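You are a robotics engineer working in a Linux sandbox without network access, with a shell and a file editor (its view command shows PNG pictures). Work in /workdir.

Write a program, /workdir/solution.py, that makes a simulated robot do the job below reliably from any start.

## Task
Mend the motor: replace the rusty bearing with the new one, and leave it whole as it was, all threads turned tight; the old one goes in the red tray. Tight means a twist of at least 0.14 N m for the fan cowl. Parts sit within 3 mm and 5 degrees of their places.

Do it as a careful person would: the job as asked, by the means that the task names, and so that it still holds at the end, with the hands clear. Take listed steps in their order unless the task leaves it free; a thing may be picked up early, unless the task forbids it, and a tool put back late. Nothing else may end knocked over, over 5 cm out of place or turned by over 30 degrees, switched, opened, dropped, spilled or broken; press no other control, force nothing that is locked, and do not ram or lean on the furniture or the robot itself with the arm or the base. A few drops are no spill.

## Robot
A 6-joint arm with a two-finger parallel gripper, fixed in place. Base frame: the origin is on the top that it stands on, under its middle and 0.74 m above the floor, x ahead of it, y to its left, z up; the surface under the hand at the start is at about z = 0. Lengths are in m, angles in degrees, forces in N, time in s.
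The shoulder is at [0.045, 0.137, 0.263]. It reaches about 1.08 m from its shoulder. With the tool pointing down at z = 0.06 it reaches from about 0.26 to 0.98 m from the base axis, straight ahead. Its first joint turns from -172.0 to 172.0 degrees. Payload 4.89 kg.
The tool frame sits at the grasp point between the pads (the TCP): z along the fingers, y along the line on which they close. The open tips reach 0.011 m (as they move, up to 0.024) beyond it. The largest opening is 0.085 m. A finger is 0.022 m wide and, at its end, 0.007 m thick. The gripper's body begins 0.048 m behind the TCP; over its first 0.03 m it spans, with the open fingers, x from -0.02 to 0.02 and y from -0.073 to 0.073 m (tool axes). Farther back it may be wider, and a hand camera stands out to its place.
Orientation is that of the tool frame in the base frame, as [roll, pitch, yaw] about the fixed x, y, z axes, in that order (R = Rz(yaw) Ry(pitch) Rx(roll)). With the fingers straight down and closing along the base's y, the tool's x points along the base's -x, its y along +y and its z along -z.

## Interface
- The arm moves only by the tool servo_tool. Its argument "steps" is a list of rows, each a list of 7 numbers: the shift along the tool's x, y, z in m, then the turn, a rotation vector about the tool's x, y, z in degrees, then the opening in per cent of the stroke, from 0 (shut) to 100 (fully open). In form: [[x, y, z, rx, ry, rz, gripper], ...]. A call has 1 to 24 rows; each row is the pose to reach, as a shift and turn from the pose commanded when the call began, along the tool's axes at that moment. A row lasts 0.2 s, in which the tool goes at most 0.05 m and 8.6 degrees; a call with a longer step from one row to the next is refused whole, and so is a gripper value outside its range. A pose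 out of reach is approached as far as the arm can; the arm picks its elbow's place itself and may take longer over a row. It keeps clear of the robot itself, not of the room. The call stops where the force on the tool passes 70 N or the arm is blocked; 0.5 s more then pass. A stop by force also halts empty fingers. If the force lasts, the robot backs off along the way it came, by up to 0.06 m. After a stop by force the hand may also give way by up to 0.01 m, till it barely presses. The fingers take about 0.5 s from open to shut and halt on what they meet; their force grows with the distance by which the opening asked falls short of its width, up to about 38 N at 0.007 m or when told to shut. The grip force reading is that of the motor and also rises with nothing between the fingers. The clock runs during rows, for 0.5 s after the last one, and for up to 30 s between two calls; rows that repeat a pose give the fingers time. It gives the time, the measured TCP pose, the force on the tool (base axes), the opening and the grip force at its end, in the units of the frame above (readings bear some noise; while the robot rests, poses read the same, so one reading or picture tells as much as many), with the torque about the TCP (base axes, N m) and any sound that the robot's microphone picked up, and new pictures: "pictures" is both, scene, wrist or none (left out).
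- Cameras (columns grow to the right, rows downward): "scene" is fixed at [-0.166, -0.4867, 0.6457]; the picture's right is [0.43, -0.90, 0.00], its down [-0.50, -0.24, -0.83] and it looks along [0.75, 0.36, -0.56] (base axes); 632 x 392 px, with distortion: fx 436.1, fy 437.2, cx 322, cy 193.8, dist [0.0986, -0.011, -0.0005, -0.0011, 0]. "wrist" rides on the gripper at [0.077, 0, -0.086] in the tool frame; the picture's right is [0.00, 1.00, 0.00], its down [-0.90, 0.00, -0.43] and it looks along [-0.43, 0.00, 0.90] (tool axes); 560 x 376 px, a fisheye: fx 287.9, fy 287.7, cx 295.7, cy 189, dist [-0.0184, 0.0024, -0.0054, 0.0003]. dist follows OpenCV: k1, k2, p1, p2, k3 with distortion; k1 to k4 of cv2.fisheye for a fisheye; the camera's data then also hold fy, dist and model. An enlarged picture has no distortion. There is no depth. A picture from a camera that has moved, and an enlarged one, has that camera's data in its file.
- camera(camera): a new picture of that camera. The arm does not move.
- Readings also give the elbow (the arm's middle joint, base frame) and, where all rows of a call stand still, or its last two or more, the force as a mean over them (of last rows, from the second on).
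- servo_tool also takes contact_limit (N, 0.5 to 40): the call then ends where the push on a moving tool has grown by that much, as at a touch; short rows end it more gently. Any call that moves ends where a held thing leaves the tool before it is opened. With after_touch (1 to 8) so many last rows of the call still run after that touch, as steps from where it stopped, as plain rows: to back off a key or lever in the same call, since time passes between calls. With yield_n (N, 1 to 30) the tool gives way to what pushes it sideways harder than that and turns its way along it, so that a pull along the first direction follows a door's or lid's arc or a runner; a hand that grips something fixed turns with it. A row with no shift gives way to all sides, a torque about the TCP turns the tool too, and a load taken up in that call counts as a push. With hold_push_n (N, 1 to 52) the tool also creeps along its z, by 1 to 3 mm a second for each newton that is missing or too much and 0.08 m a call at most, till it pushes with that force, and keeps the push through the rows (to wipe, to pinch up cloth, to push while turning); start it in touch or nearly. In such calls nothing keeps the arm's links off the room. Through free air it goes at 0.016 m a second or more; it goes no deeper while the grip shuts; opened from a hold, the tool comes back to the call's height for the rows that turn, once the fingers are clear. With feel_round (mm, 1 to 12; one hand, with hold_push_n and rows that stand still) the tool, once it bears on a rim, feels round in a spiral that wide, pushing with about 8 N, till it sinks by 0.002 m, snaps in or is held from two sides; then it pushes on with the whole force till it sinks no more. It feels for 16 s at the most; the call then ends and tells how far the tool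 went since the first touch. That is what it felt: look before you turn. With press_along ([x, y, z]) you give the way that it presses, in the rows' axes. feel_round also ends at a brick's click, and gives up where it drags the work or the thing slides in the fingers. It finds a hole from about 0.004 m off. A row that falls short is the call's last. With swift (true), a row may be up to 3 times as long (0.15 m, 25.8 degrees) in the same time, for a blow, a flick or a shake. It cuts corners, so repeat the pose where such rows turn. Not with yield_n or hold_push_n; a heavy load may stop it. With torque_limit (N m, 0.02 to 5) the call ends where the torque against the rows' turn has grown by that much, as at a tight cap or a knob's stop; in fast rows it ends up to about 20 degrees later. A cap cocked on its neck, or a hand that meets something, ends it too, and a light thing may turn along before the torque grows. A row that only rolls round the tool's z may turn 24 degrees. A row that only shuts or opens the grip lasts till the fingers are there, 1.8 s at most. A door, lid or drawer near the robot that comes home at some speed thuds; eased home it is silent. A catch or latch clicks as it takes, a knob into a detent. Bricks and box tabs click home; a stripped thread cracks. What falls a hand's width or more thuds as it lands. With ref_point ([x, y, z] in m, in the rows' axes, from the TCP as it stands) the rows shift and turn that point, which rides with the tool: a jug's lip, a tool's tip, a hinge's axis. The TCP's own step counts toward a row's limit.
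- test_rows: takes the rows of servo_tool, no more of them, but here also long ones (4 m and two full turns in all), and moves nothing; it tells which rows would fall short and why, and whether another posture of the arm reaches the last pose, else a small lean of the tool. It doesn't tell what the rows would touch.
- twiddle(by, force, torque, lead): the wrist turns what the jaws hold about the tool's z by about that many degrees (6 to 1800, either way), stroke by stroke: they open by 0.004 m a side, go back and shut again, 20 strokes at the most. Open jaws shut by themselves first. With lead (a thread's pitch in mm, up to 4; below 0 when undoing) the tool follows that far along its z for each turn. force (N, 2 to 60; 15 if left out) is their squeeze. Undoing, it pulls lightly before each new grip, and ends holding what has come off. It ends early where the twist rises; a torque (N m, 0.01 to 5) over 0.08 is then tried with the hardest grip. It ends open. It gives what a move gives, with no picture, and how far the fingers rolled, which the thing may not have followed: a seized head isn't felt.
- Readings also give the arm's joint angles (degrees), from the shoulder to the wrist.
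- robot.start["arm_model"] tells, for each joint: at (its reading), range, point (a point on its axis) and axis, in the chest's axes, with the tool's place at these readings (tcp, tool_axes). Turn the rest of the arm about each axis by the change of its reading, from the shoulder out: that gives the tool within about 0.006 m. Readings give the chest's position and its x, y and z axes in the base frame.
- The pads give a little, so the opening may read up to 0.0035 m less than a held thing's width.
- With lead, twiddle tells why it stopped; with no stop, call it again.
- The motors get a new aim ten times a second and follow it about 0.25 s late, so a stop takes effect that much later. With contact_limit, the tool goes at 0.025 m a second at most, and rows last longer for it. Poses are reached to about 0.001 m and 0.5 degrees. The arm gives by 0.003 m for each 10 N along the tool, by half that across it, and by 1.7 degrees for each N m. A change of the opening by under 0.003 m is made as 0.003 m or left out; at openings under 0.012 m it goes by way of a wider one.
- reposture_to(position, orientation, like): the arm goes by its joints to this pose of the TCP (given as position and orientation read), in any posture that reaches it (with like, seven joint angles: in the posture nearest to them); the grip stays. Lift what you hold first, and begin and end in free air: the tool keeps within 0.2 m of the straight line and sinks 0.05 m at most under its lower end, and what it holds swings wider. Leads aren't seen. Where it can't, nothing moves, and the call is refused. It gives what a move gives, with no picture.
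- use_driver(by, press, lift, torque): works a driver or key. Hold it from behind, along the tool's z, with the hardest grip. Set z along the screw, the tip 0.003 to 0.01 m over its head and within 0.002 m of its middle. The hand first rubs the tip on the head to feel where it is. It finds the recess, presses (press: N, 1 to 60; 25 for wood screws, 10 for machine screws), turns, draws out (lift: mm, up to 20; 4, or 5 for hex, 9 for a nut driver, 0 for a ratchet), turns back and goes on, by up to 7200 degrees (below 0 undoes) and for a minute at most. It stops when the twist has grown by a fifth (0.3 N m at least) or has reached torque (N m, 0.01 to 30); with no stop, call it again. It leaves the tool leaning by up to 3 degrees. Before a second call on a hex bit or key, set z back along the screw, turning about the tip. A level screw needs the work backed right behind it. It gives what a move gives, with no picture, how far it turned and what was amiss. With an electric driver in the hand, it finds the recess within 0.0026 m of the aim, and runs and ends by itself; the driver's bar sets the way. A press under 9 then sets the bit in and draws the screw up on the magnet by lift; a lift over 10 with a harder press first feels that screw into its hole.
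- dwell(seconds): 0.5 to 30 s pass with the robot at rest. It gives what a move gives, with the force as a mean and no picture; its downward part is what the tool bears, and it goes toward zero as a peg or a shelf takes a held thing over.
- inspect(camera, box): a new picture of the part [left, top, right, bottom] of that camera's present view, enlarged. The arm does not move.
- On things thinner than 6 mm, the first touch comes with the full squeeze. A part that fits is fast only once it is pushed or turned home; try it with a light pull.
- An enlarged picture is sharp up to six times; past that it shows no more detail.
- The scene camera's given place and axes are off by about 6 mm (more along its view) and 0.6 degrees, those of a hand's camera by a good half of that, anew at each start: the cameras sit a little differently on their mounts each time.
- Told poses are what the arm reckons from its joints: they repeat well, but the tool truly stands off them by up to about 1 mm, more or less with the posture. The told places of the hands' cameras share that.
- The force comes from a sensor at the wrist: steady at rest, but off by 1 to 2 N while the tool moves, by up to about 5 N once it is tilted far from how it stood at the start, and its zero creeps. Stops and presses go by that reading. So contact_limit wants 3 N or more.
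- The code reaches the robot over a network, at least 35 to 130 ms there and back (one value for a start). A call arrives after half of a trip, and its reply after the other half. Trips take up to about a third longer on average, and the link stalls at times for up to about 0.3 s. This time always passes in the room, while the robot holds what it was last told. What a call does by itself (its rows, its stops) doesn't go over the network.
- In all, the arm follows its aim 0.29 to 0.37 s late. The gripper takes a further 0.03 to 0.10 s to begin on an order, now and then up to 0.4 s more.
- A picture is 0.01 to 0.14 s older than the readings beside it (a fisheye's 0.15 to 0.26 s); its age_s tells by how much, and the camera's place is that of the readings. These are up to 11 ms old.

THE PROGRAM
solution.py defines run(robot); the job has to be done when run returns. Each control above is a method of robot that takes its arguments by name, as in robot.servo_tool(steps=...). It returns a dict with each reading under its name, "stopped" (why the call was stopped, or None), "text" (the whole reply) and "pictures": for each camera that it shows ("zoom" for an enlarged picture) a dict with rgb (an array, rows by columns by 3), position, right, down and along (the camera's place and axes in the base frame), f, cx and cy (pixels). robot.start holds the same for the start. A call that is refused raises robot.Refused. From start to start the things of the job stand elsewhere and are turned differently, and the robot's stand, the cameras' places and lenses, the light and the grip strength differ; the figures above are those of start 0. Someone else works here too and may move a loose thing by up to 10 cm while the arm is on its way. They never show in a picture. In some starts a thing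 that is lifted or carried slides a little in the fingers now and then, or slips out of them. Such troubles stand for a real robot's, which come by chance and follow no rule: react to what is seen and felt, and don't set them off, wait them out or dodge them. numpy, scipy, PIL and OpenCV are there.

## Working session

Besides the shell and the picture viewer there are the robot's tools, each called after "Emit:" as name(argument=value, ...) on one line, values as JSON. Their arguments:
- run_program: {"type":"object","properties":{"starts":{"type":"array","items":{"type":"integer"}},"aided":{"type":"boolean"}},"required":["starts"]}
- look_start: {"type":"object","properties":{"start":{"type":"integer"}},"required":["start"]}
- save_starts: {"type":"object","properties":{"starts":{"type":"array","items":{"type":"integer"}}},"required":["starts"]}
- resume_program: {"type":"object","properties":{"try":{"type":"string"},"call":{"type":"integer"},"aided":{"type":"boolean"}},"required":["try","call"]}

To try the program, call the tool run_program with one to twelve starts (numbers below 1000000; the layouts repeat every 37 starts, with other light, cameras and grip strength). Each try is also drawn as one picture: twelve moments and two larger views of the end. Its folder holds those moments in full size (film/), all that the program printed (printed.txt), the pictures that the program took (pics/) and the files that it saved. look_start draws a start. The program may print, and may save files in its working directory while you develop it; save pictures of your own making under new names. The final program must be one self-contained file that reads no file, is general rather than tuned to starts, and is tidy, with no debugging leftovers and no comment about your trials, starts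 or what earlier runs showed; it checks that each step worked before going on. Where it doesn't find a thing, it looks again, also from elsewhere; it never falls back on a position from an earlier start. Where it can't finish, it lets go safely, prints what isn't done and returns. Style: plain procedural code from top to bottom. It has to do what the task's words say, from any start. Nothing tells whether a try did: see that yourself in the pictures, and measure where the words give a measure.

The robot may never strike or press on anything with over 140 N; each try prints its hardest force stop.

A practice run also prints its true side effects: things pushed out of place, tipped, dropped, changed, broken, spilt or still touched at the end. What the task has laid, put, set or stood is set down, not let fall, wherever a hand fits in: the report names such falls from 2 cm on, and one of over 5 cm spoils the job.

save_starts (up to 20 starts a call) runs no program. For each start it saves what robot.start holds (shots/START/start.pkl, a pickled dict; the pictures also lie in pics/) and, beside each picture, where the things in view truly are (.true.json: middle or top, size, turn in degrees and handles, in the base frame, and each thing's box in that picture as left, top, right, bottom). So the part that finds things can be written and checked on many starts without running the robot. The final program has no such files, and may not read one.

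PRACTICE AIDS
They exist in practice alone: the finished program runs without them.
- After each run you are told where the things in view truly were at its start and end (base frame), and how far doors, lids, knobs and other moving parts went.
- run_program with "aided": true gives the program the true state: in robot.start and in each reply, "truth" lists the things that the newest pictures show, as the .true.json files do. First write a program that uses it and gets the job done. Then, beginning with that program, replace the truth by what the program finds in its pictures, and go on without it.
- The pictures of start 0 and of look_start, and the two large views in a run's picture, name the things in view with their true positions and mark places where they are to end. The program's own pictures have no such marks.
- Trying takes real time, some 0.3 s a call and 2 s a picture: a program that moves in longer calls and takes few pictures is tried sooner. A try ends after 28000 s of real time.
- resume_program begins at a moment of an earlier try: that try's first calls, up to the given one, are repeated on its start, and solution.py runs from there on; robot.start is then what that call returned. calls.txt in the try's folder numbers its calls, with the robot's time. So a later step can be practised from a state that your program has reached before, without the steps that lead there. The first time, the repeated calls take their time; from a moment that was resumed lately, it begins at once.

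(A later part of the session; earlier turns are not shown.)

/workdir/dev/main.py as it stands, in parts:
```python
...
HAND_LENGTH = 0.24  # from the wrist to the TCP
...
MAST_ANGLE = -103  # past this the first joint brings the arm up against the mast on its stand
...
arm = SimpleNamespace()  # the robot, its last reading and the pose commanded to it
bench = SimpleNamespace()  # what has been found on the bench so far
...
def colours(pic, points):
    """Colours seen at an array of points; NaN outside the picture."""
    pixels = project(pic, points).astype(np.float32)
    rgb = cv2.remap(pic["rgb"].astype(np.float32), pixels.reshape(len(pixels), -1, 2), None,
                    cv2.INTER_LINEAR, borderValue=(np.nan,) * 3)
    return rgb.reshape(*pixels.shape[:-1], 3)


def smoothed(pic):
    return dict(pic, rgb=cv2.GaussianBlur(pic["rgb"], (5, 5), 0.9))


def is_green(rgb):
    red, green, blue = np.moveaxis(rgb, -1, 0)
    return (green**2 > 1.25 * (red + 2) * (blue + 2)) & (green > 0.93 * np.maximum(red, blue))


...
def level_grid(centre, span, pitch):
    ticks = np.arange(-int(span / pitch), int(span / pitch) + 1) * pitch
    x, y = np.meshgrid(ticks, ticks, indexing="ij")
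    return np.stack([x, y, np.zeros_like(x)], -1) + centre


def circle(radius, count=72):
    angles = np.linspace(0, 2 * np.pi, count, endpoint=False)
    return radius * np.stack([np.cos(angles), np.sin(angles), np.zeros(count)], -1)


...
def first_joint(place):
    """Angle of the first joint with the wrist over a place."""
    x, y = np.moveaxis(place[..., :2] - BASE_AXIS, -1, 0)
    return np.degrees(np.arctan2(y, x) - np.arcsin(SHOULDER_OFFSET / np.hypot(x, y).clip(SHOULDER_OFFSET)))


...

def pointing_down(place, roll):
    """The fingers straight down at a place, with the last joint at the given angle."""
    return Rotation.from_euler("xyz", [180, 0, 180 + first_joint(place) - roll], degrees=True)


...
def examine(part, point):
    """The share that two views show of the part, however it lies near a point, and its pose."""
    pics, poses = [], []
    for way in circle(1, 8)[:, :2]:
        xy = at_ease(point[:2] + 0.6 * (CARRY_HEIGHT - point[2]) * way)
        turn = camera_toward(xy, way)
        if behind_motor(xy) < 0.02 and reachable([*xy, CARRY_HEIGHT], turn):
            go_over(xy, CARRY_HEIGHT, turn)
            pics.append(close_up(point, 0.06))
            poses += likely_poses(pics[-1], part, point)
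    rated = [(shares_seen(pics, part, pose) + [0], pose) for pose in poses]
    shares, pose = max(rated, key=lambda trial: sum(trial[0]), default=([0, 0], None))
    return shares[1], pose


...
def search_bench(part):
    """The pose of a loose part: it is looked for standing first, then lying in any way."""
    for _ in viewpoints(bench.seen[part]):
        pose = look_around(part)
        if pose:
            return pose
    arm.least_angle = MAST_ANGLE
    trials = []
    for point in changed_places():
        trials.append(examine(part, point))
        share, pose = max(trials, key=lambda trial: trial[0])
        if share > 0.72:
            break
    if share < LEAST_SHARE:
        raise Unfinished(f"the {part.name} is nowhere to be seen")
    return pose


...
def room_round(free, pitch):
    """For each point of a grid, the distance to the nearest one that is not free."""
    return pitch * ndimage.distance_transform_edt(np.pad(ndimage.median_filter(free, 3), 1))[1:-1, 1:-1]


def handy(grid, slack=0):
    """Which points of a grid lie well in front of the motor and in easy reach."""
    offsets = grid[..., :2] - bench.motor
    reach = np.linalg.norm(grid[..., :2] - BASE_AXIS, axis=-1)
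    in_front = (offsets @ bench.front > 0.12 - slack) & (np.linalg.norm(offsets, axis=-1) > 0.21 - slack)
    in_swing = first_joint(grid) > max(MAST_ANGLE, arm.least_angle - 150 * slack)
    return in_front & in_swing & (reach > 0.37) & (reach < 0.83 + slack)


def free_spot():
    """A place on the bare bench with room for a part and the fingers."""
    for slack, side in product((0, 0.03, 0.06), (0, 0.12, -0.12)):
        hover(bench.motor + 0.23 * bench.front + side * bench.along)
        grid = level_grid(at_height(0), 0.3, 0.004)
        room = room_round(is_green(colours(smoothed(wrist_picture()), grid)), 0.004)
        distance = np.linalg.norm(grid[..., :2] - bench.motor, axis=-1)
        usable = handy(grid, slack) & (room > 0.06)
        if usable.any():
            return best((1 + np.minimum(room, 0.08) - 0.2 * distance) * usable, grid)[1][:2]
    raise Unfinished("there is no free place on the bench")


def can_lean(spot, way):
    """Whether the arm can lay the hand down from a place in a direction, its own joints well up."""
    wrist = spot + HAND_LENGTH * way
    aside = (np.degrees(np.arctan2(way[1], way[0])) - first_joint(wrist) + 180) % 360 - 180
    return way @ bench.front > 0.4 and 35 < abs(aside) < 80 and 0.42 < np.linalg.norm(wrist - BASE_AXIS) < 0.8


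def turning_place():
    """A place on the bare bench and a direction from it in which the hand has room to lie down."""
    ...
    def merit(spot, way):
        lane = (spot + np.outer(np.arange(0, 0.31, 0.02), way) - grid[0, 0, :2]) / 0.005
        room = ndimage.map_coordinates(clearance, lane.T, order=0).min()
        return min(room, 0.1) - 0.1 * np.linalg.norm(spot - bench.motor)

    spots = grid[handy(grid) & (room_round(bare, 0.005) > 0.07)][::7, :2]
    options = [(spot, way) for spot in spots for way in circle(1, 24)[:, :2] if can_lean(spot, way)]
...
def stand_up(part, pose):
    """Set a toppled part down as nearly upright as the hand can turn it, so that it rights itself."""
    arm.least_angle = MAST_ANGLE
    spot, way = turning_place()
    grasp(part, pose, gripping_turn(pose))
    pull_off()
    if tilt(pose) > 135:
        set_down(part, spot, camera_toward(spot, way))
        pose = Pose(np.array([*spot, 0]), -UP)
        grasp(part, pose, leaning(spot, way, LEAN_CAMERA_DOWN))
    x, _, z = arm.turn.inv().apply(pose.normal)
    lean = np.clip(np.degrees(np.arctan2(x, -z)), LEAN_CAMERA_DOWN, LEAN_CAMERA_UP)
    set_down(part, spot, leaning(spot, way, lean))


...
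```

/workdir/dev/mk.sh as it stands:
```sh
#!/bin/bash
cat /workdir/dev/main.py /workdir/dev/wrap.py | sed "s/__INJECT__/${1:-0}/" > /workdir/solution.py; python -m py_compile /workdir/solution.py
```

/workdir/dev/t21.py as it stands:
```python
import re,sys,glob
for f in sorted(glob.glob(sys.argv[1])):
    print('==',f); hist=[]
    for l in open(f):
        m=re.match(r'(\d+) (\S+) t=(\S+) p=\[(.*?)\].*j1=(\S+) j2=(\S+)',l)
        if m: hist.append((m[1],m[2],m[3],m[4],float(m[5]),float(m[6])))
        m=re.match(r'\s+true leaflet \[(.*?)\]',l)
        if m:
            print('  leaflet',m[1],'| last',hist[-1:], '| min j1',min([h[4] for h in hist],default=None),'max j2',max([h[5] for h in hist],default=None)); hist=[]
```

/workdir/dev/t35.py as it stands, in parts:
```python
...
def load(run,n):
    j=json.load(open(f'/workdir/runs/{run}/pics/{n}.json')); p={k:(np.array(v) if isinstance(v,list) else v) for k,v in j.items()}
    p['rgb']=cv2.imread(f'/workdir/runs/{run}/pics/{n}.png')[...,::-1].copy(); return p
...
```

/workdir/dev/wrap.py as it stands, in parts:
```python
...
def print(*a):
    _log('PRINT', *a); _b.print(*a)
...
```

```bash
cd /workdir && python -c "
from PIL import Image
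import glob
fs=sorted(glob.glob('runs/080_start8032/film/*.png'))
ims=[Image.open(f).convert('RGB') for f in fs]
print(ims[0].size)
w,h=ims[0].size
sel=[0,3,4,5,6,7]
o=Image.new('RGB',(2*w,3*h))
for i,k in enumerate(sel): o.paste(ims[k],((i%2)*w,(i//2)*h))
o.save('dev/v8032.png')
"; cat dev/wrap.py; cat dev/t35.py; ls runs/080_start8032/pics | head -40
```

```text
(640, 400)


# ======== development wrapper
import pickle as _pk, builtins as _b, traceback as _tb, sys as _sys
_LOG = open('log.txt', 'w')
def _log(*a): _b.print(*a, file=_LOG, flush=True)
def print(*a):
    _log('PRINT', *a); _b.print(*a)
_T = {}
_INJECT = __INJECT__
class _Robot:
    def __init__(s, r): s.r = r; s.start = r.start; s.Refused = r.Refused; s.n = 0; s.drops = 0; s.rng = np.random.default_rng(int(r.start['pictures']['scene']['rgb'].sum()))
    def __getattr__(s, name):
        def f(**kw):
            s.n += 1
            who = '>'.join([x.name for x in _tb.extract_stack()[:-1] if x.name not in ('call', 'move', 'run', 'handle', '<module>') and x.name in globals()][-3:])
            drop = (name == 'servo_tool' and _INJECT and arm.held and s.drops < 3 and len(kw['steps']) > 4 and 'contact_limit' not in kw
                    and abs(kw['steps'][-1][4]) < 5 and s.rng.random() < _INJECT)
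            if drop:
                s.drops += 1; k = s.rng.integers(1, len(kw['steps']) - 2); wide = 100 * (arm.held.width + 0.01) / STROKE
                s.r.servo_tool(steps=[x[:6] + [x[6] if i < k else wide] for i, x in enumerate(kw['steps'][:k + 3])])
                s.r.dwell(seconds=1); s.n += 2
                kw = dict(steps=[[0] * 7]); print('INJECT', arm.held.name, who)
            try:
                r = getattr(s.r, name)(**kw)
                if drop: r['stopped'] = 'measured one'
            except s.Refused as e:
                _log(s.n, who, name, 'REFUSED', e); raise
            extra = [l[:130] for l in r['text'].split('\n') if not l.startswith(('time_s', 'position', 'orientation', 'wrist_force', 'moment', 'grip_width', 'grasp_force', 'joint', 'elbow', 'chest', 'mean force'))]
            if name in ('camera', 'inspect'):
                pic = list(r['pictures'].values())[0]
                _pk.dump(dict(pic, tcp=measured_place(), ori=arm.reading['orientation'], err=arm.camera_error.copy(), truth=r.get('truth')), open(f'{s.n:03d}.pkl', 'wb'))
                _log(s.n, who, name)
            elif name == 'test_rows': _log(s.n, who, name, r['text'])
            else: _log(s.n, who, f"t={r.get('time_s')} p={r.get('position')} o={r.get('orientation')} F={r.get('wrist_force')} Mz={r['moment'][2]} w={r.get('grip_width')} j6={r['joint angles'][-1]} j1={r['joint angles'][0]} j2={r['joint angles'][1]}", ' | '.join(extra))
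            for t in r.get('truth') or []:
                if 'centre' in t:
                    o = _T.get(t['name'])
                    if o is None or np.abs(np.array(o['centre']) - t['centre']).max() > 0.0015 or abs(o['tilt'] - t['tilt']) > 1:
                        _log('      true', t['name'], t['centre'], 'tilt', t['tilt']); _T[t['name']] = t
            return r
        return f
_look = look_at
_pose_in = pose_in
def pose_in(*a):
    r = _pose_in(*a); _T['last'] = r; return r
def look_at(part, *a, **k):
    f = _look(part, *a, **k); p, sh = _T['last']
    _log('      face', part.name, p.top.round(4), 'share', round(sh, 2), 'tilt', round(tilt(p), 1), 'OK' if f else 'NONE')
    return f
def _spy(name):
    g = globals()[name]
    def f(*a, **k):
        r = g(*a, **k); _log('      ', name, [getattr(x, 'name', x) for x in a], '->', r); return r
    globals()[name] = f
for _n in ('examine', 'changed_places', 'turning_place'): _spy(_n)
_run = run
def run(robot):
    np.set_printoptions(suppress=True, precision=4)
    try: _run(_Robot(robot))
    except Exception:
        _log(_tb.format_exc()); raise
    _log('motor', getattr(bench, 'motor', None), 'err', arm.camera_error)
import json,cv2,numpy as np,main as M
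def load(run,n):
    j=json.load(open(f'/workdir/runs/{run}/pics/{n}.json')); p={k:(np.array(v) if isinstance(v,list) else v) for k,v in j.items()}
    p['rgb']=cv2.imread(f'/workdir/runs/{run}/pics/{n}.png')[...,::-1].copy(); return p
if __name__=='__main__':
  ims=[]
  for n in ['278','286','289','291','294','296','299','302','304','306']:
    p=load('074_start8005',n+'_wrist'); c=np.array([*p['position'][:2],0.058])
    s,g=M.ring_scores(p,M.COWL.rings,c,M.UP,0.33,0.001)
    out=[]
    for pt in M.peaks(s,g,4,0.02,0):
        out.append((pt[:2].round(3).tolist(),round(float(s[np.linalg.norm(g-pt,axis=-1)<1e-6][0]),2)))
    print(n,out); im=cv2.resize(p['rgb'][...,::-1],(380,255)); cv2.putText(im,n,(4,16),0,0.55,(0,255,255),1); ims.append(im)
  cv2.imwrite('o.png',np.vstack([np.hstack(ims[:5]),np.hstack(ims[5:])]))
000_scene.json
000_scene.png
000_wrist.json
000_wrist.png
001_scene.json
001_scene.png
007_zoom.json
007_zoom.png
009_zoom.json
009_zoom.png
012_zoom.json
012_zoom.png
014_zoom.json
014_zoom.png
017_wrist.json
017_wrist.png
019_wrist.json
019_wrist.png
022_wrist.json
022_wrist.png
026_wrist.json
026_wrist.png
027_zoom.json
027_zoom.png
033_zoom.json
033_zoom.png
039_zoom.json
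039_zoom.png
045_zoom.json
045_zoom.png
054_wrist.json
054_wrist.png
061_zoom.json
061_zoom.png
067_zoom.json
067_zoom.png
073_zoom.json
073_zoom.png
088_wrist.json
088_wrist.png
```

View /workdir/dev/v8032.png

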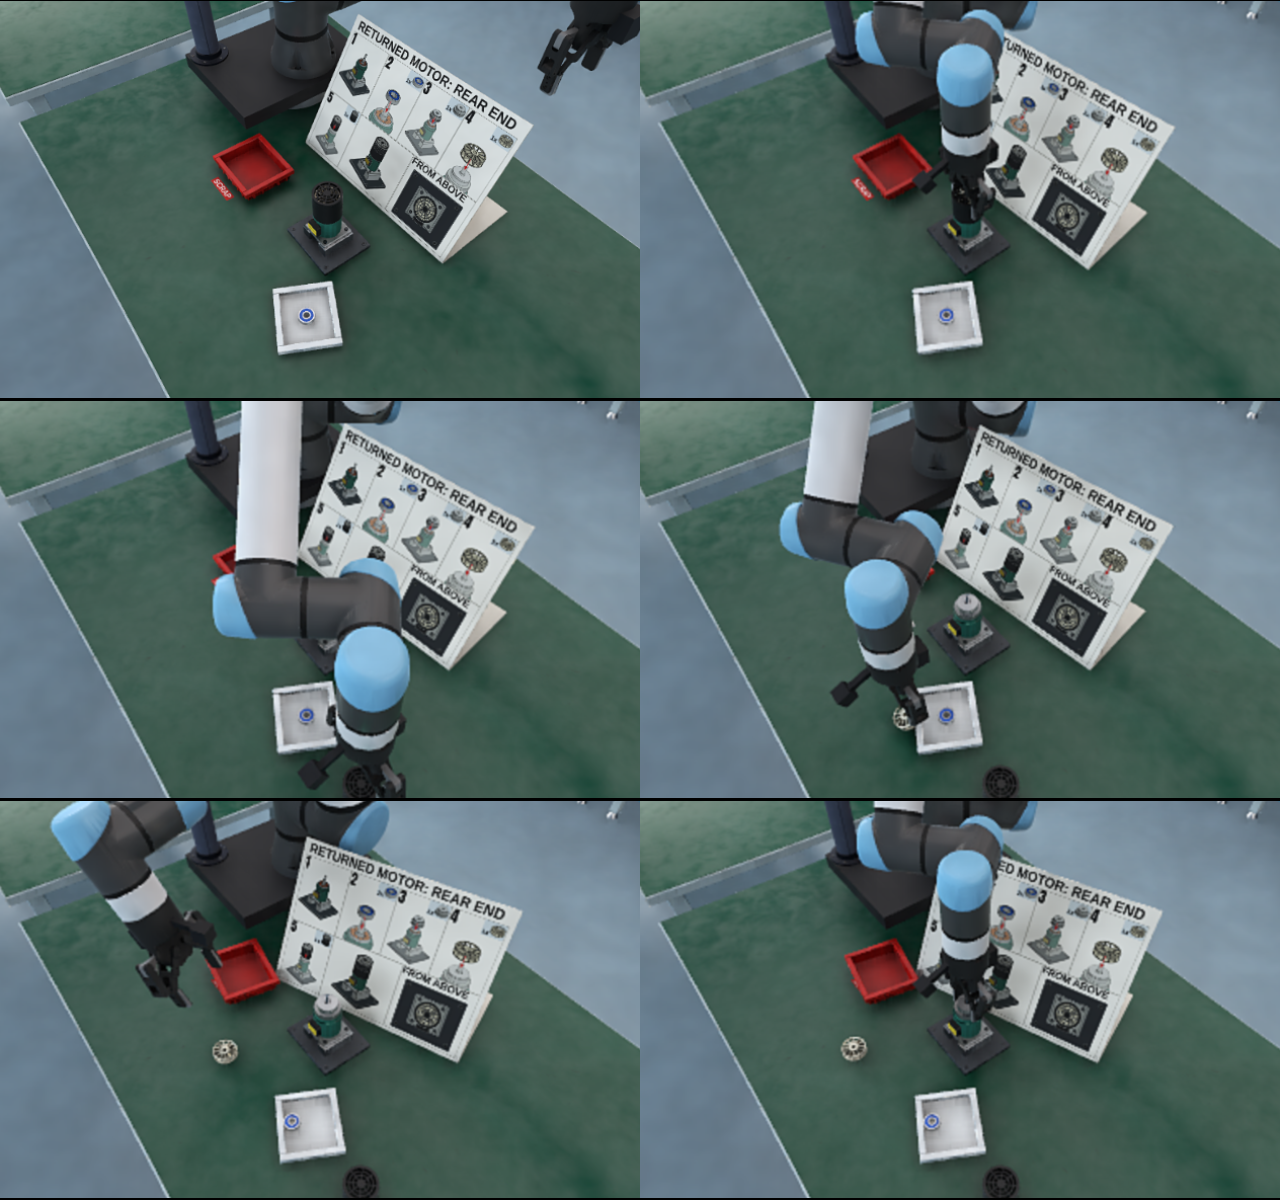

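```bash
cd /workdir/dev && ls ../runs/080_start8032/pics | grep wrist.png | head -14 | tr '\n' ' '; cat > t40.py <<'E'
import numpy as np, cv2, main as M, sys
from scipy import ndimage
from t35 import load
run='080_start8032'
names=sys.argv[1:]
pics=[M.smoothed(load(run,n+'_wrist')) for n in names]
b=M.bench; b.motor=np.array([0.45,-0.215]); b.along=np.array([1.,0]); b.front=np.array([0,-1.])
M.arm.least_angle=M.MAST_ANGLE
print('motor j1',M.first_joint(b.motor))
grid=M.level_grid([*b.motor,0],0.9,0.005)
bare=np.any([M.is_green(M.colours(p,grid)) for p in pics],0)
outline=cv2.convexHull(cv2.findNonZero(bare.astype(np.uint8)))
beyond=cv2.fillConvexPoly(np.zeros(bare.shape,np.uint8),outline,1)==0
cl=M.room_round(bare|beyond,0.005)
spots=grid[M.handy(grid)&(M.room_round(bare,0.005)>0.07)][::7,:2]
rows=[]
for s in spots:
  for w in M.circle(1,24)[:,:2]:
    if M.can_lean(s,w):
      lane=(s+np.outer(np.arange(0,0.31,0.02),w)-grid[0,0,:2])/0.005
      room=ndimage.map_coordinates(cl,lane.T,order=0).min()
      rows.append([*s,np.degrees(np.arctan2(w[1],w[0])),room,M.first_joint(s),M.first_joint(s+M.HAND_LENGTH*w)])
rows=np.array(rows); np.set_printoptions(suppress=True,precision=3)
m=np.minimum(rows[:,3],0.1)-0.1*np.linalg.norm(rows[:,:2]-b.motor,axis=1)
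print('chosen',rows[m.argmax()])
for r in (0.03,0.04,0.05,0.06,0.07,0.08):
  k=rows[rows[:,3]>=r]; print(r,k[np.minimum(k[:,4],k[:,5]).argmax()])
E
grep -c . ../runs/080_start8032/calls.txt
```

```text
000_wrist.png 017_wrist.png 019_wrist.png 022_wrist.png 026_wrist.png 054_wrist.png 088_wrist.png 097_wrist.png 099_wrist.png 102_wrist.png 132_wrist.png 148_wrist.png 174_wrist.png 204_wrist.png 374
```

```bash
cd /workdir/dev && python t40.py 097 099 102; grep -l "leaflet" ../runs/*/log.txt 2>/dev/null | tail -30 | tr '\n' ' '
```

```text
motor j1 -46.31112979296913
chosen [   0.36    -0.405 -150.       0.125  -68.831  -94.549]
0.03 [   0.715   -0.455 -135.       0.073  -44.422  -61.874]
0.04 [   0.715   -0.455 -135.       0.073  -44.422  -61.874]
0.05 [   0.715   -0.455 -135.       0.073  -44.422  -61.874]
0.06 [   0.715   -0.455 -135.       0.073  -44.422  -61.874]
0.07 [   0.715   -0.455 -135.       0.073  -44.422  -61.874]
0.08 [   0.71    -0.47  -135.       0.089  -45.45   -62.707]
../runs/061_start63/log.txt ../runs/064_start114/log.txt ../runs/064_start151/log.txt ../runs/064_start156/log.txt ../runs/064_start190/log.txt ../runs/064_start28/log.txt ../runs/064_start59/log.txt ../runs/065_start114/log.txt ../runs/065_start122/log.txt ../runs/065_start124/log.txt ../runs/065_start149/log.txt ../runs/065_start151/log.txt ../runs/065_start152/log.txt ../runs/065_start156/log.txt ../runs/065_start162/log.txt ../runs/065_start190/log.txt ../runs/065_start59/log.txt ../runs/065_start60/log.txt ../runs/065_start62/log.txt ../runs/073_start114/log.txt ../runs/073_start124/log.txt ../runs/073_start151/log.txt ../runs/073_start156/log.txt ../runs/073_start190/log.txt ../runs/073_start27/log.txt ../runs/073_start3705/log.txt ../runs/073_start59/log.txt ../runs/073_start60/log.txt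 ../runs/073_start69/log.txt ../runs/073_start72/log.txt 
```

```bash
cd /workdir/dev && python - <<'E'
s=open('main.py').read()
def rep(a,b):
    global s
    assert s.count(a)==1,(a,s.count(a))
    s=s.replace(a,b)
rep('''def pointing_down(place, roll):''','''def allow_swing(place, margin=0):
    """Let the first joint swing as far as the work at a place needs."""
    arm.least_angle = np.clip(first_joint(place) - margin, MAST_ANGLE, arm.least_angle)


def pointing_down(place, roll):''')
rep('''    pics, poses = [], []
    for way in circle(1, 8)[:, :2]:''','''    allow_swing(point, 15)
    pics, poses = [], []
    for way in circle(1, 8)[:, :2]:''')
rep('''    arm.least_angle = MAST_ANGLE
    trials = []''','''    trials = []''')
rep('''def handy(grid, slack=0):''','''def handy(grid, slack, overswing):''')
rep('''max(MAST_ANGLE, arm.least_angle - 150 * slack)''','''max(MAST_ANGLE, arm.least_angle - overswing)''')
rep('''usable = handy(grid, slack) & (room > 0.06)''','''usable = handy(grid, slack, 150 * slack) & (room > 0.06)''')
rep('''        return min(room, 0.1) - 0.1 * np.linalg.norm(spot - bench.motor)

    spots = grid[handy(grid) & ''','''        overswing = max(0, arm.least_angle - first_joint(spot + HAND_LENGTH * way))
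        return min(room, 0.1) - 0.1 * np.linalg.norm(spot - bench.motor) - 0.0012 * overswing

    spots = grid[handy(grid, 0, 90) & ''')
rep('''    arm.least_angle = MAST_ANGLE
    spot, way = turning_place()
''','''    spot, way = turning_place()
    allow_swing(spot + HAND_LENGTH * way)
''')
open('main.py','w').write(s)
E
diff main_v11.py main.py; cp main.py main_v12.py; ./mk.sh 0; cd ..; python -m pyflakes dev/main.py 2>&1 | head
```

```text
341a342,346
> def allow_swing(place, margin=0):
>     """Let the first joint swing as far as the work at a place needs."""
>     arm.least_angle = np.clip(first_joint(place) - margin, MAST_ANGLE, arm.least_angle)
> 
> 
531a537
>     allow_swing(point, 15)
593d598
<     arm.least_angle = MAST_ANGLE
624c629
< def handy(grid, slack=0):
---
> def handy(grid, slack, overswing):
629c634
<     in_swing = first_joint(grid) > max(MAST_ANGLE, arm.least_angle - 150 * slack)
---
>     in_swing = first_joint(grid) > max(MAST_ANGLE, arm.least_angle - overswing)
640c645
<         usable = handy(grid, slack) & (room > 0.06)
---
>         usable = handy(grid, slack, 150 * slack) & (room > 0.06)
664c669,670
<         return min(room, 0.1) - 0.1 * np.linalg.norm(spot - bench.motor)
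---
>         overswing = max(0, arm.least_angle - first_joint(spot + HAND_LENGTH * way))
>         return min(room, 0.1) - 0.1 * np.linalg.norm(spot - bench.motor) - 0.0012 * overswing
666c672
<     spots = grid[handy(grid) & (room_round(bare, 0.005) > 0.07)][::7, :2]
---
>     spots = grid[handy(grid, 0, 90) & (room_round(bare, 0.005) > 0.07)][::7, :2]
856d861
<     arm.least_angle = MAST_ANGLE
857a863
>     allow_swing(spot + HAND_LENGTH * way)
python3.13: No module named pyflakes
```

Emit:
run_program(starts=[8032], aided=true)

```text
start 8032: the program ran to its end; ended at 668 s after 281 calls; force stops 0; side effects: none; picture: runs/081_start8032/film.png
truly, at the start (base frame, m): new bearing middle [0.564, -0.345, 0.009], turned -28.0 degrees; motor fan middle [0.45, -0.215, 0.129], turned 0.0 degrees; fan cowl middle [0.45, -0.215, 0.116], turned 0.0 degrees; red tray top [0.21, -0.24, 0.004], turned 0.0 degrees; leaflet middle [0.409, 0.007, 0.133], turned 4.0 degrees
truly, at the end (base frame, m): motor fan middle [0.45, -0.215, 0.129], turned 0.0 degrees; fan cowl middle [0.45, -0.215, 0.116], turned 3.0 degrees; rusty bearing middle [0.193, -0.244, 0.009], turned -68.0 degrees; red tray top [0.21, -0.24, 0.004], turned 0.0 degrees; leaflet middle [0.422, -0.02, 0.133], turned 10.0 degrees; white spares tray middle [0.564, -0.345, 0.007], turned -28.0 degrees; red tray middle [0.21, -0.24, 0.015], turned 0.0 degrees
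The motor is mended and the rusty bearing lies in the red tray.
```

```bash
cd /workdir && cp dev/main.py solution.py; python dev/t21.py 'runs/081_*/log.txt'; grep -h "turning_place\|PRINT" runs/081_*/log.txt
```

```text
== runs/081_start8032/log.txt
  leaflet 0.409, 0.007, 0.133 | last [] | min j1 None max j2 None
  leaflet 0.416, -0.004, 0.133 | last [('3', 'find_motor>approach>feel_way', '16.9', '0.4448, -0.19, 0.3603', -44.5, -10.4)] | min j1 -44.5 max j2 9.2
  leaflet 0.418, -0.005, 0.133 | last [('10', 'find_motor>calibrate>go_over', '32.8', '0.4522, -0.2166, 0.2104', -46.3, 1.9)] | min j1 -46.3 max j2 1.9
  leaflet 0.42, -0.007, 0.133 | last [('22', 'search_bench>look_around>go_over', '54.3', '0.5639, -0.3451, 0.2105', -47.0, 22.3)] | min j1 -47.0 max j2 22.3
  leaflet 0.42, -0.011, 0.133 | last [('23', 'search_bench>look_around>go_over', '61.0', '0.564, -0.3454, 0.0728', -47.0, 34.6)] | min j1 -47.0 max j2 34.6
  leaflet 0.421, -0.013, 0.133 | last [('39', 'free_spot>hover>go_over', '149.9', '0.5153, -0.3709, 0.2098', -52.4, 19.5)] | min j1 -52.4 max j2 34.6
  leaflet 0.422, -0.02, 0.133 | last [('72', 'take>look_on_motor>go_over', '220.3', '0.45, -0.2157, 0.2098', -46.4, 1.6)] | min j1 -52.4 max j2 53.9
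PRINT The motor is mended and the rusty bearing lies in the red tray.
```

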